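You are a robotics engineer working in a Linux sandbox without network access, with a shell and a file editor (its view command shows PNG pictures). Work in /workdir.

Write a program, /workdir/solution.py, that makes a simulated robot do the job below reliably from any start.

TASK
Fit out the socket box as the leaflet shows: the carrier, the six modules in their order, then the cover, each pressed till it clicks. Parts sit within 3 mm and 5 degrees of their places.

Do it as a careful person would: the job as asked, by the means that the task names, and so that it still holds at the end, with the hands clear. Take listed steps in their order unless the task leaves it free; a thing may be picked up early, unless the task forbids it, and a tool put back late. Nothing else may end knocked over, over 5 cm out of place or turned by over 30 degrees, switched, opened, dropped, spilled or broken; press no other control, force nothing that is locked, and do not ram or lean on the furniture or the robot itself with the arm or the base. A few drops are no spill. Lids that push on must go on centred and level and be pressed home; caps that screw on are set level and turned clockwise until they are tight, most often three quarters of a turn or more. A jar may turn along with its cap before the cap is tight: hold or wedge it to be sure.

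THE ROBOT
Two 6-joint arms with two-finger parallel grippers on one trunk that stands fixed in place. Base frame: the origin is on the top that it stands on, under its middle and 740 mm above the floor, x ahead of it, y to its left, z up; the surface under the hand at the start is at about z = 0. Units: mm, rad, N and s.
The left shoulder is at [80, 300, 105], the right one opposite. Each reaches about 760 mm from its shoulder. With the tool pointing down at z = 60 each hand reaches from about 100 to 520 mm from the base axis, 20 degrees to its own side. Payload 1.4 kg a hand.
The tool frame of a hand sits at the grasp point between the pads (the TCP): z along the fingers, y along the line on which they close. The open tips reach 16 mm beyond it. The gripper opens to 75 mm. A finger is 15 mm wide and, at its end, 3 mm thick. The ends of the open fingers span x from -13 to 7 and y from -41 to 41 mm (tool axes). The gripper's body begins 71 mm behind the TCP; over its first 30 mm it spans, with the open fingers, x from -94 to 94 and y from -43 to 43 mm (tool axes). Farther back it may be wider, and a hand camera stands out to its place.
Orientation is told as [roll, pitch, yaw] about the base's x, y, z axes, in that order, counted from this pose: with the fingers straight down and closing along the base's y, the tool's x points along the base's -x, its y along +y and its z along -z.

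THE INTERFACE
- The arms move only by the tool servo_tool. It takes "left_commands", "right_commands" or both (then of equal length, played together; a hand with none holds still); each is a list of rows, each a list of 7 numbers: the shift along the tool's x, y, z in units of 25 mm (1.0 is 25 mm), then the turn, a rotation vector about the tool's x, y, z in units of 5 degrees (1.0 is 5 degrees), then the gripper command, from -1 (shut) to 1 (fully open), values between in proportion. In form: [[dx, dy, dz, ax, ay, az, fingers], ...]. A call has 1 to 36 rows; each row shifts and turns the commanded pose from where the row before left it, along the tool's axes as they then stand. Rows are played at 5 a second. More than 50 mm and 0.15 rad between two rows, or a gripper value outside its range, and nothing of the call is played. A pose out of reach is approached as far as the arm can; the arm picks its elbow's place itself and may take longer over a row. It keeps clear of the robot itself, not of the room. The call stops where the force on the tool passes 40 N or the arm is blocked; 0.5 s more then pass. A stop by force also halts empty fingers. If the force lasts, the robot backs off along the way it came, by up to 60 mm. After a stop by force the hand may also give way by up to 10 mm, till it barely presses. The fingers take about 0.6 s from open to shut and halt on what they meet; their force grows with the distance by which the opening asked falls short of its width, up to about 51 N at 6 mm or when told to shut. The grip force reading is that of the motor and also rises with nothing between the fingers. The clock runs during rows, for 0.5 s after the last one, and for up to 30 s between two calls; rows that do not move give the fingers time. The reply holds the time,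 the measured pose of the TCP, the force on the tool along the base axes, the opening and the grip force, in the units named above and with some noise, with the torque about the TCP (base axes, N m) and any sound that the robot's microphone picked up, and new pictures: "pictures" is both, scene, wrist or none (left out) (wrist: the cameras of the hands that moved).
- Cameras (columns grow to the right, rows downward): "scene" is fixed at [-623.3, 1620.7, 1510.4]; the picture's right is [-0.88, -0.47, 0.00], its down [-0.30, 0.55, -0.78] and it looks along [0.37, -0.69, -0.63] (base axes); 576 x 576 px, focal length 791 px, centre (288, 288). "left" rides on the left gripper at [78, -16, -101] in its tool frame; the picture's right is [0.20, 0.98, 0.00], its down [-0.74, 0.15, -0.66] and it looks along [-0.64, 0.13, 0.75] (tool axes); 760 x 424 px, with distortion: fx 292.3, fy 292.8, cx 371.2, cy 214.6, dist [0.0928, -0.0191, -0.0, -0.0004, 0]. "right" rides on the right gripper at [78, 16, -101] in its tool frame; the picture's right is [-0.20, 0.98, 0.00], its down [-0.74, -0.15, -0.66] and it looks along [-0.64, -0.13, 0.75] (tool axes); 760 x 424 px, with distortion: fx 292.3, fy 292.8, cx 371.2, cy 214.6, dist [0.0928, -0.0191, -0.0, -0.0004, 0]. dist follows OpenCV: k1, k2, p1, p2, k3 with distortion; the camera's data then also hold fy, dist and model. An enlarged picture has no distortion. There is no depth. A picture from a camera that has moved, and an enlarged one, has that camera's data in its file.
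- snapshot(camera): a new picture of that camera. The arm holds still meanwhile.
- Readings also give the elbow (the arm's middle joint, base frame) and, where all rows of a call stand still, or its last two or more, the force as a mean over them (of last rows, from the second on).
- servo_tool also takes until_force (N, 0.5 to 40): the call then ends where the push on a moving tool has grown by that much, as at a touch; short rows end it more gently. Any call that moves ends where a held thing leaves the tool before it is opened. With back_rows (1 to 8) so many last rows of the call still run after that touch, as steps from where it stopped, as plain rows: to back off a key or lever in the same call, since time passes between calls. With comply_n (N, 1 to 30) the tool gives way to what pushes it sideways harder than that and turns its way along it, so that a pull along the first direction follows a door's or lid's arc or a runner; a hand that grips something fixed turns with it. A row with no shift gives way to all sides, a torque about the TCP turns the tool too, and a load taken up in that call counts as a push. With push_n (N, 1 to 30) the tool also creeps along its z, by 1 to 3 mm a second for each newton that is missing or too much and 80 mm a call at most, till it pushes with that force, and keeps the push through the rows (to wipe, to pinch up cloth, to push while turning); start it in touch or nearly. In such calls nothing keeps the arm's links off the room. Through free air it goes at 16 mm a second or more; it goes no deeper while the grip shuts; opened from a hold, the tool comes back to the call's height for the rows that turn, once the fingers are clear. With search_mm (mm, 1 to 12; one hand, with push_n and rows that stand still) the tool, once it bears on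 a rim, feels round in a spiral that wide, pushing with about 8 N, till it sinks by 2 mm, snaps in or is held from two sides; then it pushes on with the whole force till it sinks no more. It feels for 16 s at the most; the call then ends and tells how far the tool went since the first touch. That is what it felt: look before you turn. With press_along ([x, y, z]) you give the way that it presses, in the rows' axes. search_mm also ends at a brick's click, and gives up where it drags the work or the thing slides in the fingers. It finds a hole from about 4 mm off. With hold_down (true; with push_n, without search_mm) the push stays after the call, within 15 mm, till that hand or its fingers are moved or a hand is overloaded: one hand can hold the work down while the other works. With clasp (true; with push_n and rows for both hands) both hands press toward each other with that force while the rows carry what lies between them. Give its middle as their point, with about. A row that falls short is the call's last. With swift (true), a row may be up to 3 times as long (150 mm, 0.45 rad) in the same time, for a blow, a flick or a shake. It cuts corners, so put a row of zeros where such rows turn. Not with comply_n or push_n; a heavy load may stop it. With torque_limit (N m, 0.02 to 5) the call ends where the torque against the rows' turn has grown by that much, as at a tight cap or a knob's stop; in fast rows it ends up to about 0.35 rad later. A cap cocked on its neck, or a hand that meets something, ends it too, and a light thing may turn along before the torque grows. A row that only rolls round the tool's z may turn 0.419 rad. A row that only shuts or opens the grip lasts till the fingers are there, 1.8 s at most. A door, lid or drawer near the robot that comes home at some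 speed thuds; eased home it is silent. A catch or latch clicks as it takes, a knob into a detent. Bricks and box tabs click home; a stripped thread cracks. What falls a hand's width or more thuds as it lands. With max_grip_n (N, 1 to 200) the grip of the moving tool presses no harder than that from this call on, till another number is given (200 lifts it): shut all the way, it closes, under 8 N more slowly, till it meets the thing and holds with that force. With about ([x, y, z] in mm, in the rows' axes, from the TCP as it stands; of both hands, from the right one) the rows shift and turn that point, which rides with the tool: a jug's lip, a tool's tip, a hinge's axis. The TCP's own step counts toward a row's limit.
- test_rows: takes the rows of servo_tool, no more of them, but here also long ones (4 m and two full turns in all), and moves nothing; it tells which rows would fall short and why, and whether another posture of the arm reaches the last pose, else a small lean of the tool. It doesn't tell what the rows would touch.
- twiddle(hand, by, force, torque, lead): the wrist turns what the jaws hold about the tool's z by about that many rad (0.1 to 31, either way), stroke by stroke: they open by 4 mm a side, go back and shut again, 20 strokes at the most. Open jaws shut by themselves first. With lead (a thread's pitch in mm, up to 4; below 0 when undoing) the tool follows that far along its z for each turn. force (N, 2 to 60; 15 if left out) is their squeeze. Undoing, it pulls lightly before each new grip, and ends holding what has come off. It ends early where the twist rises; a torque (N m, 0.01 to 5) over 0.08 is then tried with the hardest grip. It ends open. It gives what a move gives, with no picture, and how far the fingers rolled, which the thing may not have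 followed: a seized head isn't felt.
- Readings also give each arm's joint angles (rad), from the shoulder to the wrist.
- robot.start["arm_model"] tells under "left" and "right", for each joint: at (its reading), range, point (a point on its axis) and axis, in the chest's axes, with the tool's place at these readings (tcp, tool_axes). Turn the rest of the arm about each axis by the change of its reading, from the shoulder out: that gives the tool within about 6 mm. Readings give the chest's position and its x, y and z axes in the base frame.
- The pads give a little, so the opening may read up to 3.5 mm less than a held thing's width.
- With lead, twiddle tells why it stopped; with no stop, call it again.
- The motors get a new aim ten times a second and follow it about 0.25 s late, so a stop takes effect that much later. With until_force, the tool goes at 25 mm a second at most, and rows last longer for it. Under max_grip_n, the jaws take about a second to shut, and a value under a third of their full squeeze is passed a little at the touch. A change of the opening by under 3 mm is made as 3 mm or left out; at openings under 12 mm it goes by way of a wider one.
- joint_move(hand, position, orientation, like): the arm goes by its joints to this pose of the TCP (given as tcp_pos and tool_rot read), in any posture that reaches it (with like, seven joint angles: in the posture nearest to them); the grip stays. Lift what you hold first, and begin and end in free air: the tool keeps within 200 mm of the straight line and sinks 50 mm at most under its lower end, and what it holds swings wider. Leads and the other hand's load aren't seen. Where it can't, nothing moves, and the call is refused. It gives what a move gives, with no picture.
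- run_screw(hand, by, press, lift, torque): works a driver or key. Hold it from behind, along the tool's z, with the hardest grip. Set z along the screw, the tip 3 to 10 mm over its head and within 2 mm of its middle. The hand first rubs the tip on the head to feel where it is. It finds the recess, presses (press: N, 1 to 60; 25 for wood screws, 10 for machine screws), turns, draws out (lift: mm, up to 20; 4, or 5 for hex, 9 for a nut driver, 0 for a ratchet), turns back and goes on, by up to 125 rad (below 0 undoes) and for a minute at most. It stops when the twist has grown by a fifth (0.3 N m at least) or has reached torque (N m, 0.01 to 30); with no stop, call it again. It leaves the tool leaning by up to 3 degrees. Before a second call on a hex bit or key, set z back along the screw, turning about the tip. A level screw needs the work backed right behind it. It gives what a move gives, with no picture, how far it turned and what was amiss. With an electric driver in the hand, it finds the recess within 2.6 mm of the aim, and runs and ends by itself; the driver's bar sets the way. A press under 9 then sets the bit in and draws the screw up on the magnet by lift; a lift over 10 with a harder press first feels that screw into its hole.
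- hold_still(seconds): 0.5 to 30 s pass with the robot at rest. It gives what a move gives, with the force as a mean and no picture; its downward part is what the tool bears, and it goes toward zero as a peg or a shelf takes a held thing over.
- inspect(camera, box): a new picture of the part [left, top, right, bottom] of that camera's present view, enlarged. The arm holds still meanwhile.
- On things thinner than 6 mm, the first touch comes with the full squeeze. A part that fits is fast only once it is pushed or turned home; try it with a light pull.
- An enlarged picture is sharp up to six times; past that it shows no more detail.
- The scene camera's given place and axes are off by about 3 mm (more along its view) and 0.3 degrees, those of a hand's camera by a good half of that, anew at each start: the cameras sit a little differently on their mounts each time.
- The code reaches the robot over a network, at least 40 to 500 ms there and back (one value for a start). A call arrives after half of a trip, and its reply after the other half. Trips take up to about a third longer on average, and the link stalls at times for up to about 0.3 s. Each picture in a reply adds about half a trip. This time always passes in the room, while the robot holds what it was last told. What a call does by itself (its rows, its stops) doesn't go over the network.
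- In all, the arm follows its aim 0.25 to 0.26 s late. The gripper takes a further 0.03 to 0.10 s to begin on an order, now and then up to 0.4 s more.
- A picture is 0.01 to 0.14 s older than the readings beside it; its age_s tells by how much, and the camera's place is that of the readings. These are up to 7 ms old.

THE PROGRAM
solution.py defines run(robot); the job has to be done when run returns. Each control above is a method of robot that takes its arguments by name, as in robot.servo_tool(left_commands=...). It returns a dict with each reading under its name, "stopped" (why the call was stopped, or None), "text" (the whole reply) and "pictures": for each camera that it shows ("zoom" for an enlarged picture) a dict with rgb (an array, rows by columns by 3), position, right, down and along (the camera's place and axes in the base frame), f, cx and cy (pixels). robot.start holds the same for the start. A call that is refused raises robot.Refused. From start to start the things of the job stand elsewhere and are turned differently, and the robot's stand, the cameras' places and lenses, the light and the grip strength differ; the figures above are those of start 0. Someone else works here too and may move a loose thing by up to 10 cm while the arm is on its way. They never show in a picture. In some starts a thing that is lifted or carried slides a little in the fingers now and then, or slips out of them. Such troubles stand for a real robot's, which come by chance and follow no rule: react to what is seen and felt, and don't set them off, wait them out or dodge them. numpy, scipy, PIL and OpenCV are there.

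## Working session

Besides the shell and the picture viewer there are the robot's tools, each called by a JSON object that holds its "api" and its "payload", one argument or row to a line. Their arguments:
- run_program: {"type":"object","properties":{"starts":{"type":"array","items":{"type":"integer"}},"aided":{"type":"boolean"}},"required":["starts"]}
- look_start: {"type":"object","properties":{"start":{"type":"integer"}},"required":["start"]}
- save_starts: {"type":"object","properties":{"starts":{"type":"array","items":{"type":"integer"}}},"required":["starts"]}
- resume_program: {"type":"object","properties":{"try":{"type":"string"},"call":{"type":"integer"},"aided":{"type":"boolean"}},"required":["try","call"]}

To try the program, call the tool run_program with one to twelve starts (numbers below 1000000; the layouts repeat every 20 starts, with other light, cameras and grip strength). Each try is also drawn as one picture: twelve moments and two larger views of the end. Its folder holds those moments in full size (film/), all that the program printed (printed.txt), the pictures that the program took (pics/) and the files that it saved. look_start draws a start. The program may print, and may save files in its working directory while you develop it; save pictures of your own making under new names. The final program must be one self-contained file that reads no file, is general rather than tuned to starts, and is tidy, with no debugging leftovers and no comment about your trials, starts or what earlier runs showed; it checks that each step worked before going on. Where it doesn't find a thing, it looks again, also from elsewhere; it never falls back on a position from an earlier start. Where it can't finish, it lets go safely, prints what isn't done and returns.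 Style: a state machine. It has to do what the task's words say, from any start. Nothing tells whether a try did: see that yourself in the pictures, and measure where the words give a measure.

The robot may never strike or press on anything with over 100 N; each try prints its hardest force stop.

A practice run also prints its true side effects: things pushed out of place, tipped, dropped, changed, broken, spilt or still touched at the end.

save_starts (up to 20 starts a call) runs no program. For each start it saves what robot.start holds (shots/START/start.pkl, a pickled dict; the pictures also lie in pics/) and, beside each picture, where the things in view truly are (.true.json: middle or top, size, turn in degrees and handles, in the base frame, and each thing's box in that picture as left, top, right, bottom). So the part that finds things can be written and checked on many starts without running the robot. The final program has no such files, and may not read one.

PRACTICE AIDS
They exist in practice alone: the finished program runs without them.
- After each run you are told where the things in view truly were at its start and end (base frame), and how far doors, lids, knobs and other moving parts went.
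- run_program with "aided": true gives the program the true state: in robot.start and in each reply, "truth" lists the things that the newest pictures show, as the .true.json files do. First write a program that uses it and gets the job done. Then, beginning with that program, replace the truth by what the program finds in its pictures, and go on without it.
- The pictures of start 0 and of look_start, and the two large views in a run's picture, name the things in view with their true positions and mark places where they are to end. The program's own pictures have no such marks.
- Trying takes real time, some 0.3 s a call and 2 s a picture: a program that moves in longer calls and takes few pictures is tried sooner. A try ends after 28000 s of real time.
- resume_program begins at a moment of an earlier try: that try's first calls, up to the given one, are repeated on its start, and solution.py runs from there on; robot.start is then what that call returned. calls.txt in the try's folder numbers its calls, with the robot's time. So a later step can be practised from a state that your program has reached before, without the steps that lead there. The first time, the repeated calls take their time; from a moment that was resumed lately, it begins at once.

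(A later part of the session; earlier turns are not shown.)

{"api": "run_program", "payload": {
  "starts": [58,57,61,69,70,71,72,73,74,75,76,78],
  "aided": true
}}

```text
start 58: the program ran to its end; ended at 1474 s after 687 calls; force stops 0; side effects: none; picture: runs/033_start58/film.png
truly, at the start (base frame, mm): socket box middle [248.0, 35.0, 29.0], turned 179.0 degrees; carrier frame middle [212.0, 253.0, 16.0], turned 56.0 degrees; white power socket middle [393.0, -270.0, 25.0], turned -93.0 degrees; black rocker module middle [166.0, -291.0, 17.0], turned -180.0 degrees; yellow charger module middle [249.0, -274.0, 20.0], turned 88.0 degrees; green pilot light middle [299.0, -180.0, 20.0], turned 173.0 degrees; blue dimmer module middle [228.0, -161.0, 20.0], turned 93.0 degrees; red power socket middle [340.0, -100.0, 26.0], turned 138.0 degrees; cover frame middle [333.0, 333.0, 19.0], turned -84.0 degrees; socket cover board middle [282.0, 327.0, 5.0], turned -84.0 degrees; socket module board middle [280.0, -220.0, 5.0], turned -90.0 degrees; socket strip leaflet middle [527.0, 103.0, 133.0], turned -91.0 degrees
truly, at the end (base frame, mm): socket box middle [248.0, 35.0, 29.0], turned 179.0 degrees; carrier frame middle [248.0, 35.0, 59.0], turned -1.0 degrees; white power socket middle [318.0, 34.0, 61.0], turned -1.0 degrees; black rocker module middle [283.0, 34.0, 62.0], turned 179.0 degrees; yellow charger module middle [259.0, 35.0, 61.0], turned 179.0 degrees; green pilot light middle [236.0, 36.0, 62.0], turned -1.0 degrees; blue dimmer module middle [212.0, 36.0, 65.0], turned 179.0 degrees; red power socket middle [178.0, 37.0, 61.0], turned 179.0 degrees; cover frame middle [248.0, 35.0, 68.0], turned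 178.0 degrees; socket cover board middle [282.0, 327.0, 5.0], turned -84.0 degrees; socket module board middle [280.0, -220.0, 5.0], turned -90.0 degrees
461 set_down stopped in row 10 (right hand): the held thing left the tool; the commanded pose is now th
All parts are fitted.
JUDGE ok 11111111 states {'survey': 1, 'pick': 16, 'approach': 8, 'set_down': 8, 'search': 1}

start 57: the program ran to its end; ended at 1104 s after 614 calls; force stops 0; side effects: none; picture: runs/033_start57/film.png
truly, at the start (base frame, mm): socket box middle [262.0, -22.0, 29.0], turned -95.0 degrees; carrier frame middle [326.0, 217.0, 16.0], turned 169.0 degrees; white power socket middle [400.0, -391.0, 28.0], turned -139.0 degrees; black rocker module middle [226.0, -246.0, 19.0], turned -169.0 degrees; yellow charger module middle [311.0, -394.0, 20.0], turned -111.0 degrees; green pilot light middle [353.0, -218.0, 20.0], turned 9.0 degrees; blue dimmer module middle [425.0, -255.0, 20.0], turned 97.0 degrees; red power socket middle [212.0, -314.0, 24.0], turned 172.0 degrees; cover frame middle [423.0, 299.0, 19.0], turned 178.0 degrees; socket cover board middle [327.0, 309.0, 5.0], turned -95.0 degrees; socket module board middle [330.0, -320.0, 5.0], turned -90.0 degrees; socket strip leaflet middle [570.0, -47.0, 133.0], turned -90.0 degrees
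truly, at the end (base frame, mm): socket box middle [262.0, -22.0, 29.0], turned -95.0 degrees; carrier frame middle [262.0, -22.0, 59.0], turned 85.0 degrees; white power socket middle [268.0, 48.0, 61.0], turned -95.0 degrees; black rocker module middle [265.0, 13.0, 62.0], turned 85.0 degrees; yellow charger module middle [263.0, -10.0, 61.0], turned -95.0 degrees; green pilot light middle [261.0, -34.0, 62.0], turned -95.0 degrees; blue dimmer module middle [259.0, -57.0, 64.0], turned -95.0 degrees; red power socket middle [256.0, -92.0, 61.0], turned 85.0 degrees; cover frame middle [262.0, -22.0, 68.0], turned 85.0 degrees; socket module board middle [330.0, -320.0, 5.0], turned -90.0 degrees; socket cover board middle [327.0, 309.0, 5.0], turned -95.0 degrees
All parts are fitted.
JUDGE ok 11111111 states {'survey': 1, 'pick': 14, 'approach': 8, 'set_down': 6}

start 61: the program ran to its end; ended at 986 s after 558 calls; force stops 1, the hardest at 40 N; side effects: none; picture: runs/033_start61/film.png
truly, at the start (base frame, mm): socket box middle [315.0, 24.0, 29.0], turned -130.0 degrees; carrier frame middle [238.0, 281.0, 16.0], turned 144.0 degrees; white power socket middle [400.0, -332.0, 28.0], turned 165.0 degrees; yellow charger module middle [293.0, -194.0, 20.0], turned 120.0 degrees; green pilot light middle [380.0, -195.0, 29.0], turned -90.0 degrees; blue dimmer module middle [336.0, -291.0, 20.0], turned 12.0 degrees; red power socket middle [254.0, -275.0, 28.0], turned 135.0 degrees; cover frame middle [439.0, 385.0, 19.0], turned 54.0 degrees; socket cover board middle [333.0, 322.0, 5.0], turned -93.0 degrees; socket module board middle [330.0, -270.0, 5.0], turned -90.0 degrees; socket strip leaflet middle [574.0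, 39.0, 133.0], turned -88.0 degrees
truly, at the end (base frame, mm): socket box middle [315.0, 24.0, 29.0], turned -130.0 degrees; carrier frame middle [315.0, 24.0, 59.0], turned -130.0 degrees; white power socket middle [360.0, 77.0, 61.0], turned -130.0 degrees; black rocker module middle [338.0, 51.0, 62.0], turned -130.0 degrees; yellow charger module middle [323.0, 33.0, 61.0], turned -130.0 degrees; green pilot light middle [307.0, 15.0, 62.0], turned -130.0 degrees; blue dimmer module middle [292.0, -3.0, 64.0], turned -130.0 degrees; red power socket middle [270.0, -30.0, 61.0], turned -130.0 degrees; cover frame middle [315.0, 24.0, 68.0], turned 50.0 degrees; socket cover board middle [333.0, 322.0, 5.0], turned -93.0 degrees; socket module board middle [330.0, -270.0, 5.0], turned -90.0 degrees
All parts are fitted.
JUDGE ok 11111111 states {'survey': 1, 'pick': 12, 'approach': 8, 'set_down': 4}

start 69: the program ran to its end; ended at 627 s after 259 calls; force stops 0; side effects: none; picture: runs/033_start69/film.png
truly, at the start (base frame, mm): socket box middle [293.0, 83.0, 29.0], turned -93.0 degrees; carrier frame middle [161.0, 301.0, 13.0], turned -91.0 degrees; white power socket middle [365.0, -318.0, 28.0], turned 166.0 degrees; black rocker module middle [271.0, -116.0, 20.0], turned 102.0 degrees; yellow charger module middle [380.0, -192.0, 20.0], turned 37.0 degrees; green pilot light middle [269.0, -213.0, 20.0], turned 85.0 degrees; blue dimmer module middle [180.0, -108.0, 17.0], turned 177.0 degrees; red power socket middle [190.0, -186.0, 28.0], turned 178.0 degrees; cover frame middle [394.0, 423.0, 18.0], turned -23.0 degrees; socket module board middle [286.0, -212.0, 5.0], turned -93.0 degrees; socket cover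 board middle [275.0, 377.0, 5.0], turned -92.0 degrees; socket strip leaflet middle [525.0, 77.0, 133.0], turned -92.0 degrees
truly, at the end (base frame, mm): socket box middle [293.0, 83.0, 29.0], turned -93.0 degrees; carrier frame middle [161.0, 301.0, 13.0], turned -91.0 degrees; white power socket middle [365.0, -318.0, 28.0], turned 166.0 degrees; green pilot light middle [269.0, -213.0, 20.0], turned 85.0 degrees; blue dimmer module middle [180.0, -108.0, 17.0], turned 177.0 degrees; red power socket middle [190.0, -186.0, 28.0], turned 178.0 degrees; cover frame middle [394.0, 423.0, 18.0], turned -23.0 degrees; socket cover board middle [275.0, 377.0, 5.0], turned -92.0 degrees; socket module board middle [286.0, -212.0, 5.0], turned -93.0 degrees
135 choose the carrier is out of reach
143 choose the carrier is out of reach
148 choose the carrier is out of reach
153 choose the carrier is out of reach
195 choose the carrier is out of reach
200 choose the carrier is out of reach
205 choose the carrier is out of reach
211 choose the carrier is out of reach
252 choose the carrier is out of reach
257 choose the carrier is out of reach
Not fitted: carrier, white socket, black rocker, yellow charger, green pilot light, blue dimmer, red socket, cover.
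JUDGE ['carrier [-210.8 -143.2] -53.0 yaw 2.0 tilt 10', 'white socket [466.7  92.9] -33.0 yaw 79.0 tilt 0', 'black rocker [235.1 -11.6] -35.0 yaw 15.0 tilt 85', 'yellow charger [281.8 101.3] -35.0 yaw -50.0 tilt 85', 'green pilot light [285.1  -8.5] -35.0 yaw -2.0 tilt 85', 'blue dimmer [ 161.4 -102.8] -44.0 yaw -90.0 tilt 82', 'red socket [204.  -88.8] -33.0 yaw -89.0 tilt 0', 'cover [-344.8   83.1] -58.0 yaw 70.0 tilt 4'] 00000000 states {'survey': 1, 'pick': 1, 'search': 2}

start 70: the program ran to its end; ended at 1014 s after 556 calls; force stops 0; side effects: none; picture: runs/033_start70/film.png
truly, at the start (base frame, mm): socket box middle [304.0, -31.0, 29.0], turned -8.0 degrees; carrier frame middle [228.0, 200.0, 16.0], turned -177.0 degrees; white power socket middle [226.0, -247.0, 28.0], turned -75.0 degrees; black rocker module middle [312.0, -377.0, 20.0], turned -143.0 degrees; yellow charger module middle [268.0, -436.0, 20.0], turned -13.0 degrees; green pilot light middle [436.0, -337.0, 17.0], turned 2.0 degrees; blue dimmer module middle [346.0, -287.0, 20.0], turned 78.0 degrees; red power socket middle [213.0, -333.0, 25.0], turned -78.0 degrees; cover frame middle [344.0, 401.0, 19.0], turned -98.0 degrees; socket cover board middle [321.0, 309.0, 5.0], turned -83.0 degrees; socket module board middle [326.0, -321.0, 5.0], turned -85.0 degrees; socket strip leaflet middle [564.0, -80.0, 133.0], turned -90.0 degrees
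truly, at the end (base frame, mm): socket box middle [304.0, -31.0, 29.0], turned -8.0 degrees; carrier frame middle [304.0, -31.0, 59.0], turned 172.0 degrees; white power socket middle [234.0, -21.0, 61.0], turned -8.0 degrees; black rocker module middle [269.0, -26.0, 62.0], turned 172.0 degrees; yellow charger module middle [292.0, -30.0, 61.0], turned 172.0 degrees; green pilot light middle [315.0, -33.0, 62.0], turned 172.0 degrees; blue dimmer module middle [338.0, -37.0, 64.0], turned 172.0 degrees; red power socket middle [373.0, -42.0, 61.0], turned -8.0 degrees; cover frame middle [304.0, -31.0, 68.0], turned 172.0 degrees; socket module board middle [326.0, -321.0, 5.0], turned -85.0 degrees; socket cover board middle [321.0, 309.0, 5.0], turned -83.0 degrees
All parts are fitted.
JUDGE ok 11111111 states {'survey': 1, 'pick': 12, 'approach': 8, 'set_down': 4}

start 71: the program ran to its end; ended at 1135 s after 548 calls; force stops 0; side effects: none; picture: runs/033_start71/film.png
truly, at the start (base frame, mm): socket box middle [283.0, 165.0, 29.0], turned -172.0 degrees; carrier frame middle [279.0, 538.0, 16.0], turned -85.0 degrees; white power socket middle [329.0, -166.0, 28.0], turned -4.0 degrees; black rocker module middle [238.0, 41.0, 20.0], turned 89.0 degrees; yellow charger module middle [229.0, -154.0, 20.0], turned -55.0 degrees; green pilot light middle [260.0, -6.0, 20.0], turned 93.0 degrees; blue dimmer module middle [397.0, -130.0, 20.0], turned -10.0 degrees; red power socket middle [417.0, -15.0, 28.0], turned -33.0 degrees; cover frame middle [398.0, 602.0, 17.0], turned -81.0 degrees; socket strip leaflet middle [576.0, 210.0, 133.0], turned -87.0 degrees; socket cover board middle [318.0, 502.0, 5.0], turned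 -80.0 degrees; socket module board middle [323.0, -70.0, 5.0], turned -95.0 degrees
truly, at the end (base frame, mm): socket box middle [283.0, 165.0, 29.0], turned -172.0 degrees; carrier frame middle [283.0, 165.0, 59.0], turned -172.0 degrees; white power socket middle [352.0, 175.0, 61.0], turned -173.0 degrees; black rocker module middle [317.0, 170.0, 62.0], turned -172.0 degrees; yellow charger module middle [294.0, 167.0, 61.0], turned -172.0 degrees; green pilot light middle [271.0, 164.0, 62.0], turned -172.0 degrees; blue dimmer module middle [248.0, 161.0, 64.0], turned -172.0 degrees; red power socket middle [213.0, 156.0, 61.0], turned 8.0 degrees; cover frame middle [283.0, 165.0, 68.0], turned 8.0 degrees; socket cover board middle [318.0, 502.0, 5.0], turned -80.0 degrees
All parts are fitted.
JUDGE ok 11111111 states {'survey': 1, 'pick': 14, 'approach': 8, 'set_down': 5}

start 72: the program ran to its end; ended at 1201 s after 657 calls; force stops 0; side effects: none; picture: runs/033_start72/film.png
truly, at the start (base frame, mm): socket box middle [294.0, 161.0, 29.0], turned -175.0 degrees; carrier frame middle [219.0, 474.0, 14.0], turned 97.0 degrees; white power socket middle [449.0, -149.0, 25.0], turned -177.0 degrees; black rocker module middle [328.0, 32.0, 20.0], turned -120.0 degrees; yellow charger module middle [267.0, -188.0, 18.0], turned -82.0 degrees; green pilot light middle [426.0, -26.0, 20.0], turned -129.0 degrees; blue dimmer module middle [259.0, -122.0, 20.0], turned -118.0 degrees; red power socket middle [288.0, -68.0, 28.0], turned -92.0 degrees; cover frame middle [391.0, 621.0, 19.0], turned -43.0 degrees; socket strip leaflet middle [571.0, 262.0, 133.0], turned -88.0 degrees; socket module board middle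 [338.0, -73.0, 5.0], turned -92.0 degrees; socket cover board middle [321.0, 543.0, 5.0], turned -86.0 degrees
truly, at the end (base frame, mm): socket box middle [294.0, 161.0, 29.0], turned -175.0 degrees; carrier frame middle [294.0, 161.0, 59.0], turned 5.0 degrees; white power socket middle [364.0, 167.0, 61.0], turned -175.0 degrees; black rocker module middle [330.0, 164.0, 62.0], turned -175.0 degrees; yellow charger module middle [306.0, 162.0, 61.0], turned -175.0 degrees; green pilot light middle [283.0, 160.0, 62.0], turned -175.0 degrees; blue dimmer module middle [259.0, 158.0, 64.0], turned -175.0 degrees; red power socket middle [225.0, 155.0, 61.0], turned 5.0 degrees; cover frame middle [294.0, 161.0, 68.0], turned -175.0 degrees; socket cover board middle [321.0, 543.0, 5.0], turned -86.0 degrees
All parts are fitted.
JUDGE ok 11111111 states {'survey': 1, 'search': 1, 'pick': 15, 'approach': 8, 'set_down': 7}

start 73: the program ran to its end; ended at 1193 s after 619 calls; force stops 2, the hardest at 40 N; side effects: none; picture: runs/033_start73/film.png
truly, at the start (base frame, mm): socket box middle [257.0, 17.0, 29.0], turned -143.0 degrees; carrier frame middle [286.0, 380.0, 16.0], turned -103.0 degrees; white power socket middle [406.0, -174.0, 28.0], turned 47.0 degrees; black rocker module middle [248.0, -217.0, 20.0], turned -145.0 degrees; yellow charger module middle [376.0, -333.0, 20.0], turned 142.0 degrees; green pilot light middle [383.0, -250.0, 20.0], turned 39.0 degrees; blue dimmer module middle [452.0, -250.0, 16.0], turned 2.0 degrees; red power socket middle [279.0, -290.0, 28.0], turned 73.0 degrees; cover frame middle [416.0, 378.0, 19.0], turned -77.0 degrees; socket module board middle [336.0, -270.0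, 5.0], turned -88.0 degrees; socket cover board middle [315.0, 319.0, 5.0], turned -93.0 degrees; socket strip leaflet middle [578.0, 11.0, 133.0], turned -88.0 degrees
truly, at the end (base frame, mm): socket box middle [257.0, 16.0, 29.0], turned -143.0 degrees; carrier frame middle [257.0, 16.0, 59.0], turned -143.0 degrees; white power socket middle [313.0, 59.0, 61.0], turned 37.0 degrees; black rocker module middle [285.0, 38.0, 62.0], turned -143.0 degrees; yellow charger module middle [266.0, 24.0, 61.0], turned -143.0 degrees; green pilot light middle [247.0, 9.0, 63.0], turned -142.0 degrees; blue dimmer module middle [228.0, -5.0, 64.0], turned -143.0 degrees; red power socket middle [201.0, -26.0, 61.0], turned -143.0 degrees; cover frame middle [257.0, 16.0, 68.0], turned 37.0 degrees; socket cover board middle [315.0, 319.0, 5.0], turned -93.0 degrees; socket module board middle [336.0, -270.0, 5.0], turned -88.0 degrees
484 pick the red socket is not as it was
All parts are fitted.
JUDGE ok 11111111 states {'survey': 1, 'pick': 13, 'approach': 8, 'set_down': 4, 'search': 1}

start 74: the program ran to its end; ended at 1145 s after 597 calls; force stops 0; side effects: none; picture: runs/033_start74/film.png
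truly, at the start (base frame, mm): socket box middle [211.0, 62.0, 29.0], turned -34.0 degrees; carrier frame middle [209.0, 408.0, 16.0], turned -88.0 degrees; white power socket middle [300.0, -309.0, 28.0], turned -106.0 degrees; black rocker module middle [274.0, -142.0, 20.0], turned 13.0 degrees; yellow charger module middle [216.0, -342.0, 18.0], turned -88.0 degrees; green pilot light middle [381.0, -182.0, 20.0], turned -23.0 degrees; blue dimmer module middle [383.0, -257.0, 20.0], turned -69.0 degrees; red power socket middle [211.0, -218.0, 28.0], turned -129.0 degrees; cover frame middle [366.0, 434.0, 19.0], turned -20.0 degrees; socket module board middle [284.0, -226.0, 5.0], turned -88.0 degrees; socket cover board middle [264.0, 381.0, 5.0], turned -85.0 degrees; socket strip leaflet middle [527.0, 72.0, 133.0], turned -88.0 degrees
truly, at the end (base frame, mm): socket box middle [211.0, 62.0, 29.0], turned -34.0 degrees; carrier frame middle [211.0, 62.0, 59.0], turned -34.0 degrees; white power socket middle [154.0, 102.0, 61.0], turned -34.0 degrees; black rocker module middle [182.0, 82.0, 62.0], turned -34.0 degrees; yellow charger module middle [202.0, 69.0, 61.0], turned 146.0 degrees; green pilot light middle [221.0, 56.0, 62.0], turned 145.0 degrees; blue dimmer module middle [241.0, 43.0, 64.0], turned 146.0 degrees; red power socket middle [269.0, 23.0, 61.0], turned 145.0 degrees; cover frame middle [211.0, 62.0, 68.0], turned -34.0 degrees; socket cover board middle [264.0, 381.0, 5.0], turned -85.0 degrees; socket module board middle [284.0, -226.0, 5.0], turned -88.0 degrees
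131 pick the fingers did not close on the carrier
354 set_down the yellow charger is not as it was
All parts are fitted.
JUDGE ok 11111111 states {'survey': 1, 'pick': 15, 'approach': 8, 'set_down': 6}

start 75: the program ran to its end; ended at 1204 s after 722 calls; force stops 0; side effects: none; picture: runs/033_start75/film.png
truly, at the start (base frame, mm): socket box middle [227.0, 11.0, 29.0], turned 176.0 degrees; carrier frame middle [183.0, 283.0, 16.0], turned 86.0 degrees; white power socket middle [318.0, -376.0, 28.0], turned 34.0 degrees; black rocker module middle [238.0, -180.0, 20.0], turned -89.0 degrees; yellow charger module middle [263.0, -272.0, 20.0], turned -45.0 degrees; green pilot light middle [322.0, -163.0, 18.0], turned 103.0 degrees; blue dimmer module middle [384.0, -268.0, 18.0], turned -14.0 degrees; red power socket middle [197.0, -298.0, 28.0], turned -171.0 degrees; cover frame middle [389.0, 345.0, 18.0], turned 171.0 degrees; socket cover board middle [273.0, 293.0, 5.0], turned -88.0 degrees; socket module board middle [278.0, -280.0, 5.0], turned -91.0 degrees; socket strip leaflet middle [527.0, -1.0, 133.0], turned -91.0 degrees
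truly, at the end (base frame, mm): socket box middle [227.0, 11.0, 29.0], turned 176.0 degrees; carrier frame middle [227.0, 11.0, 59.0], turned -4.0 degrees; white power socket middle [296.0, 5.0, 61.0], turned -5.0 degrees; black rocker module middle [262.0, 8.0, 62.0], turned 176.0 degrees; yellow charger module middle [238.0, 10.0, 61.0], turned 176.0 degrees; green pilot light middle [215.0, 11.0, 62.0], turned -5.0 degrees; blue dimmer module middle [191.0, 13.0, 64.0], turned 176.0 degrees; red power socket middle [157.0, 16.0, 61.0], turned 175.0 degrees; cover frame middle [227.0, 11.0, 68.0], turned 176.0 degrees; socket cover board middle [273.0, 293.0, 5.0], turned -88.0 degrees; socket module board middle [278.0, -280.0, 5.0], turned -91.0 degrees
348 pick the yellow charger is not as it was
All parts are fitted.
JUDGE ok 11111111 states {'survey': 1, 'pick': 18, 'approach': 8, 'set_down': 8, 'search': 1}

start 76: the program ran to its end; ended at 1215 s after 697 calls; force stops 0; side effects: none; picture: runs/033_start76/film.png
truly, at the start (base frame, mm): socket box middle [308.0, -22.0, 29.0], turned -7.0 degrees; carrier frame middle [247.0, 263.0, 16.0], turned 94.0 degrees; white power socket middle [442.0, -327.0, 25.0], turned -60.0 degrees; black rocker module middle [427.0, -395.0, 20.0], turned 126.0 degrees; yellow charger module middle [345.0, -305.0, 20.0], turned 38.0 degrees; green pilot light middle [408.0, -230.0, 20.0], turned 25.0 degrees; blue dimmer module middle [321.0, -195.0, 16.0], turned 90.0 degrees; red power socket middle [251.0, -315.0, 28.0], turned 22.0 degrees; cover frame middle [361.0, 255.0, 19.0], turned 113.0 degrees; socket module board middle [330.0, -320.0, 5.0], turned -90.0 degrees; socket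 cover board middle [314.0, 212.0, 5.0], turned -85.0 degrees; socket strip leaflet middle [572.0, 33.0, 133.0], turned -89.0 degrees
truly, at the end (base frame, mm): socket box middle [308.0, -22.0, 29.0], turned -7.0 degrees; carrier frame middle [308.0, -22.0, 59.0], turned 173.0 degrees; white power socket middle [239.0, -13.0, 61.0], turned -7.0 degrees; black rocker module middle [273.0, -17.0, 62.0], turned 173.0 degrees; yellow charger module middle [296.0, -20.0, 61.0], turned 173.0 degrees; green pilot light middle [320.0, -23.0, 62.0], turned 173.0 degrees; blue dimmer module middle [343.0, -26.0, 64.0], turned 173.0 degrees; red power socket middle [378.0, -31.0, 61.0], turned -7.0 degrees; cover frame middle [308.0, -22.0, 68.0], turned 173.0 degrees; socket module board middle [330.0, -320.0, 5.0], turned -90.0 degrees; socket cover board middle [314.0, 212.0, 5.0], turned -85.0 degrees
246 pick the black rocker is not as it was
All parts are fitted.
JUDGE ok 11111111 states {'survey': 1, 'pick': 17, 'approach': 8, 'set_down': 8, 'search': 1}

start 78: the program ran to its end; ended at 1067 s after 623 calls; force stops 0; side effects: none; picture: runs/033_start78/film.png
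truly, at the start (base frame, mm): socket box middle [248.0, 35.0, 29.0], turned 179.0 degrees; carrier frame middle [212.0, 253.0, 16.0], turned 56.0 degrees; white power socket middle [393.0, -270.0, 25.0], turned -93.0 degrees; black rocker module middle [166.0, -291.0, 17.0], turned -180.0 degrees; yellow charger module middle [249.0, -274.0, 20.0], turned 88.0 degrees; green pilot light middle [299.0, -180.0, 20.0], turned 173.0 degrees; blue dimmer module middle [228.0, -161.0, 20.0], turned 93.0 degrees; red power socket middle [340.0, -100.0, 26.0], turned 138.0 degrees; cover frame middle [333.0, 333.0, 19.0], turned -84.0 degrees; socket cover board middle [282.0, 327.0, 5.0], turned -84.0 degrees; socket module board middle [280.0, -220.0, 5.0], turned -90.0 degrees; socket strip leaflet middle [527.0, 103.0, 133.0], turned -91.0 degrees
truly, at the end (base frame, mm): socket box middle [248.0, 35.0, 29.0], turned 179.0 degrees; carrier frame middle [248.0, 35.0, 59.0], turned -2.0 degrees; white power socket middle [318.0, 33.0, 61.0], turned -2.0 degrees; black rocker module middle [283.0, 34.0, 63.0], turned 178.0 degrees; yellow charger module middle [259.0, 35.0, 61.0], turned 179.0 degrees; green pilot light middle [236.0, 35.0, 62.0], turned 179.0 degrees; blue dimmer module middle [212.0, 36.0, 64.0], turned -2.0 degrees; red power socket middle [178.0, 37.0, 61.0], turned 179.0 degrees; cover frame middle [248.0, 35.0, 68.0], turned 178.0 degrees; socket cover board middle [282.0, 327.0, 5.0], turned -84.0 degrees; socket module board middle [280.0, -220.0, 5.0], turned -90.0 degrees
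All parts are fitted.
JUDGE ok 11111111 states {'survey': 1, 'pick': 15, 'approach': 8, 'set_down': 7, 'tap': 1}
```

```bash
cd /workdir; wc -l src/*.py; ls; ls dev; ls runs | tail -30
```

```text
    96 src/p0_geom.py
   237 src/p1_shapes.py
   253 src/p2_vision.py
   219 src/p3_kin.py
   310 src/p4_find.py
   216 src/p5_arm.py
   117 src/p6_room.py
   160 src/p7_plan.py
   565 src/p8_job.py
    18 src/p9_run.py
  2191 total
__pycache__
build.sh
dev
final.sh
mont.py
pics
runs
shots
solution.py
src
start0
tools_view.py
b1.py
b2.py
b3.py
bund.py
c1.py
c2.py
ctx.sh
dump.py
e1.py
e2.py
e3.py
e4.py
e5.py
ed.py
guard.py
h1.py
h2.py
h3.py
hooks.py
kin.py
lib.py
show.py
shw.py
t1.py
t2.py
t3.py
t4.py
t5.py
t6.py
t7.py
t8.py
t9.py
t_arm.py
t_body.py
t_body2.py
t_body3.py
t_body4.py
t_cand.py
t_lean.py
t_study.py
tru.py
v1.py
v2.py
v3.py
v4.py
vis0.py
x1.py
x2.py
x3.py
x4.py
x5.py
x6.py
xm.py
027_start59
028_start49
028_start57
028_start58
028_start60
028_start61
028_start62
028_start63
028_start64
028_start65
028_start66
028_start67
028_start68
029_start61
030_start58
031_start58
031_start61
032_start58
033_start57
033_start58
033_start61
033_start69
033_start70
033_start71
033_start72
033_start73
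033_start74
033_start75
033_start76
033_start78
```

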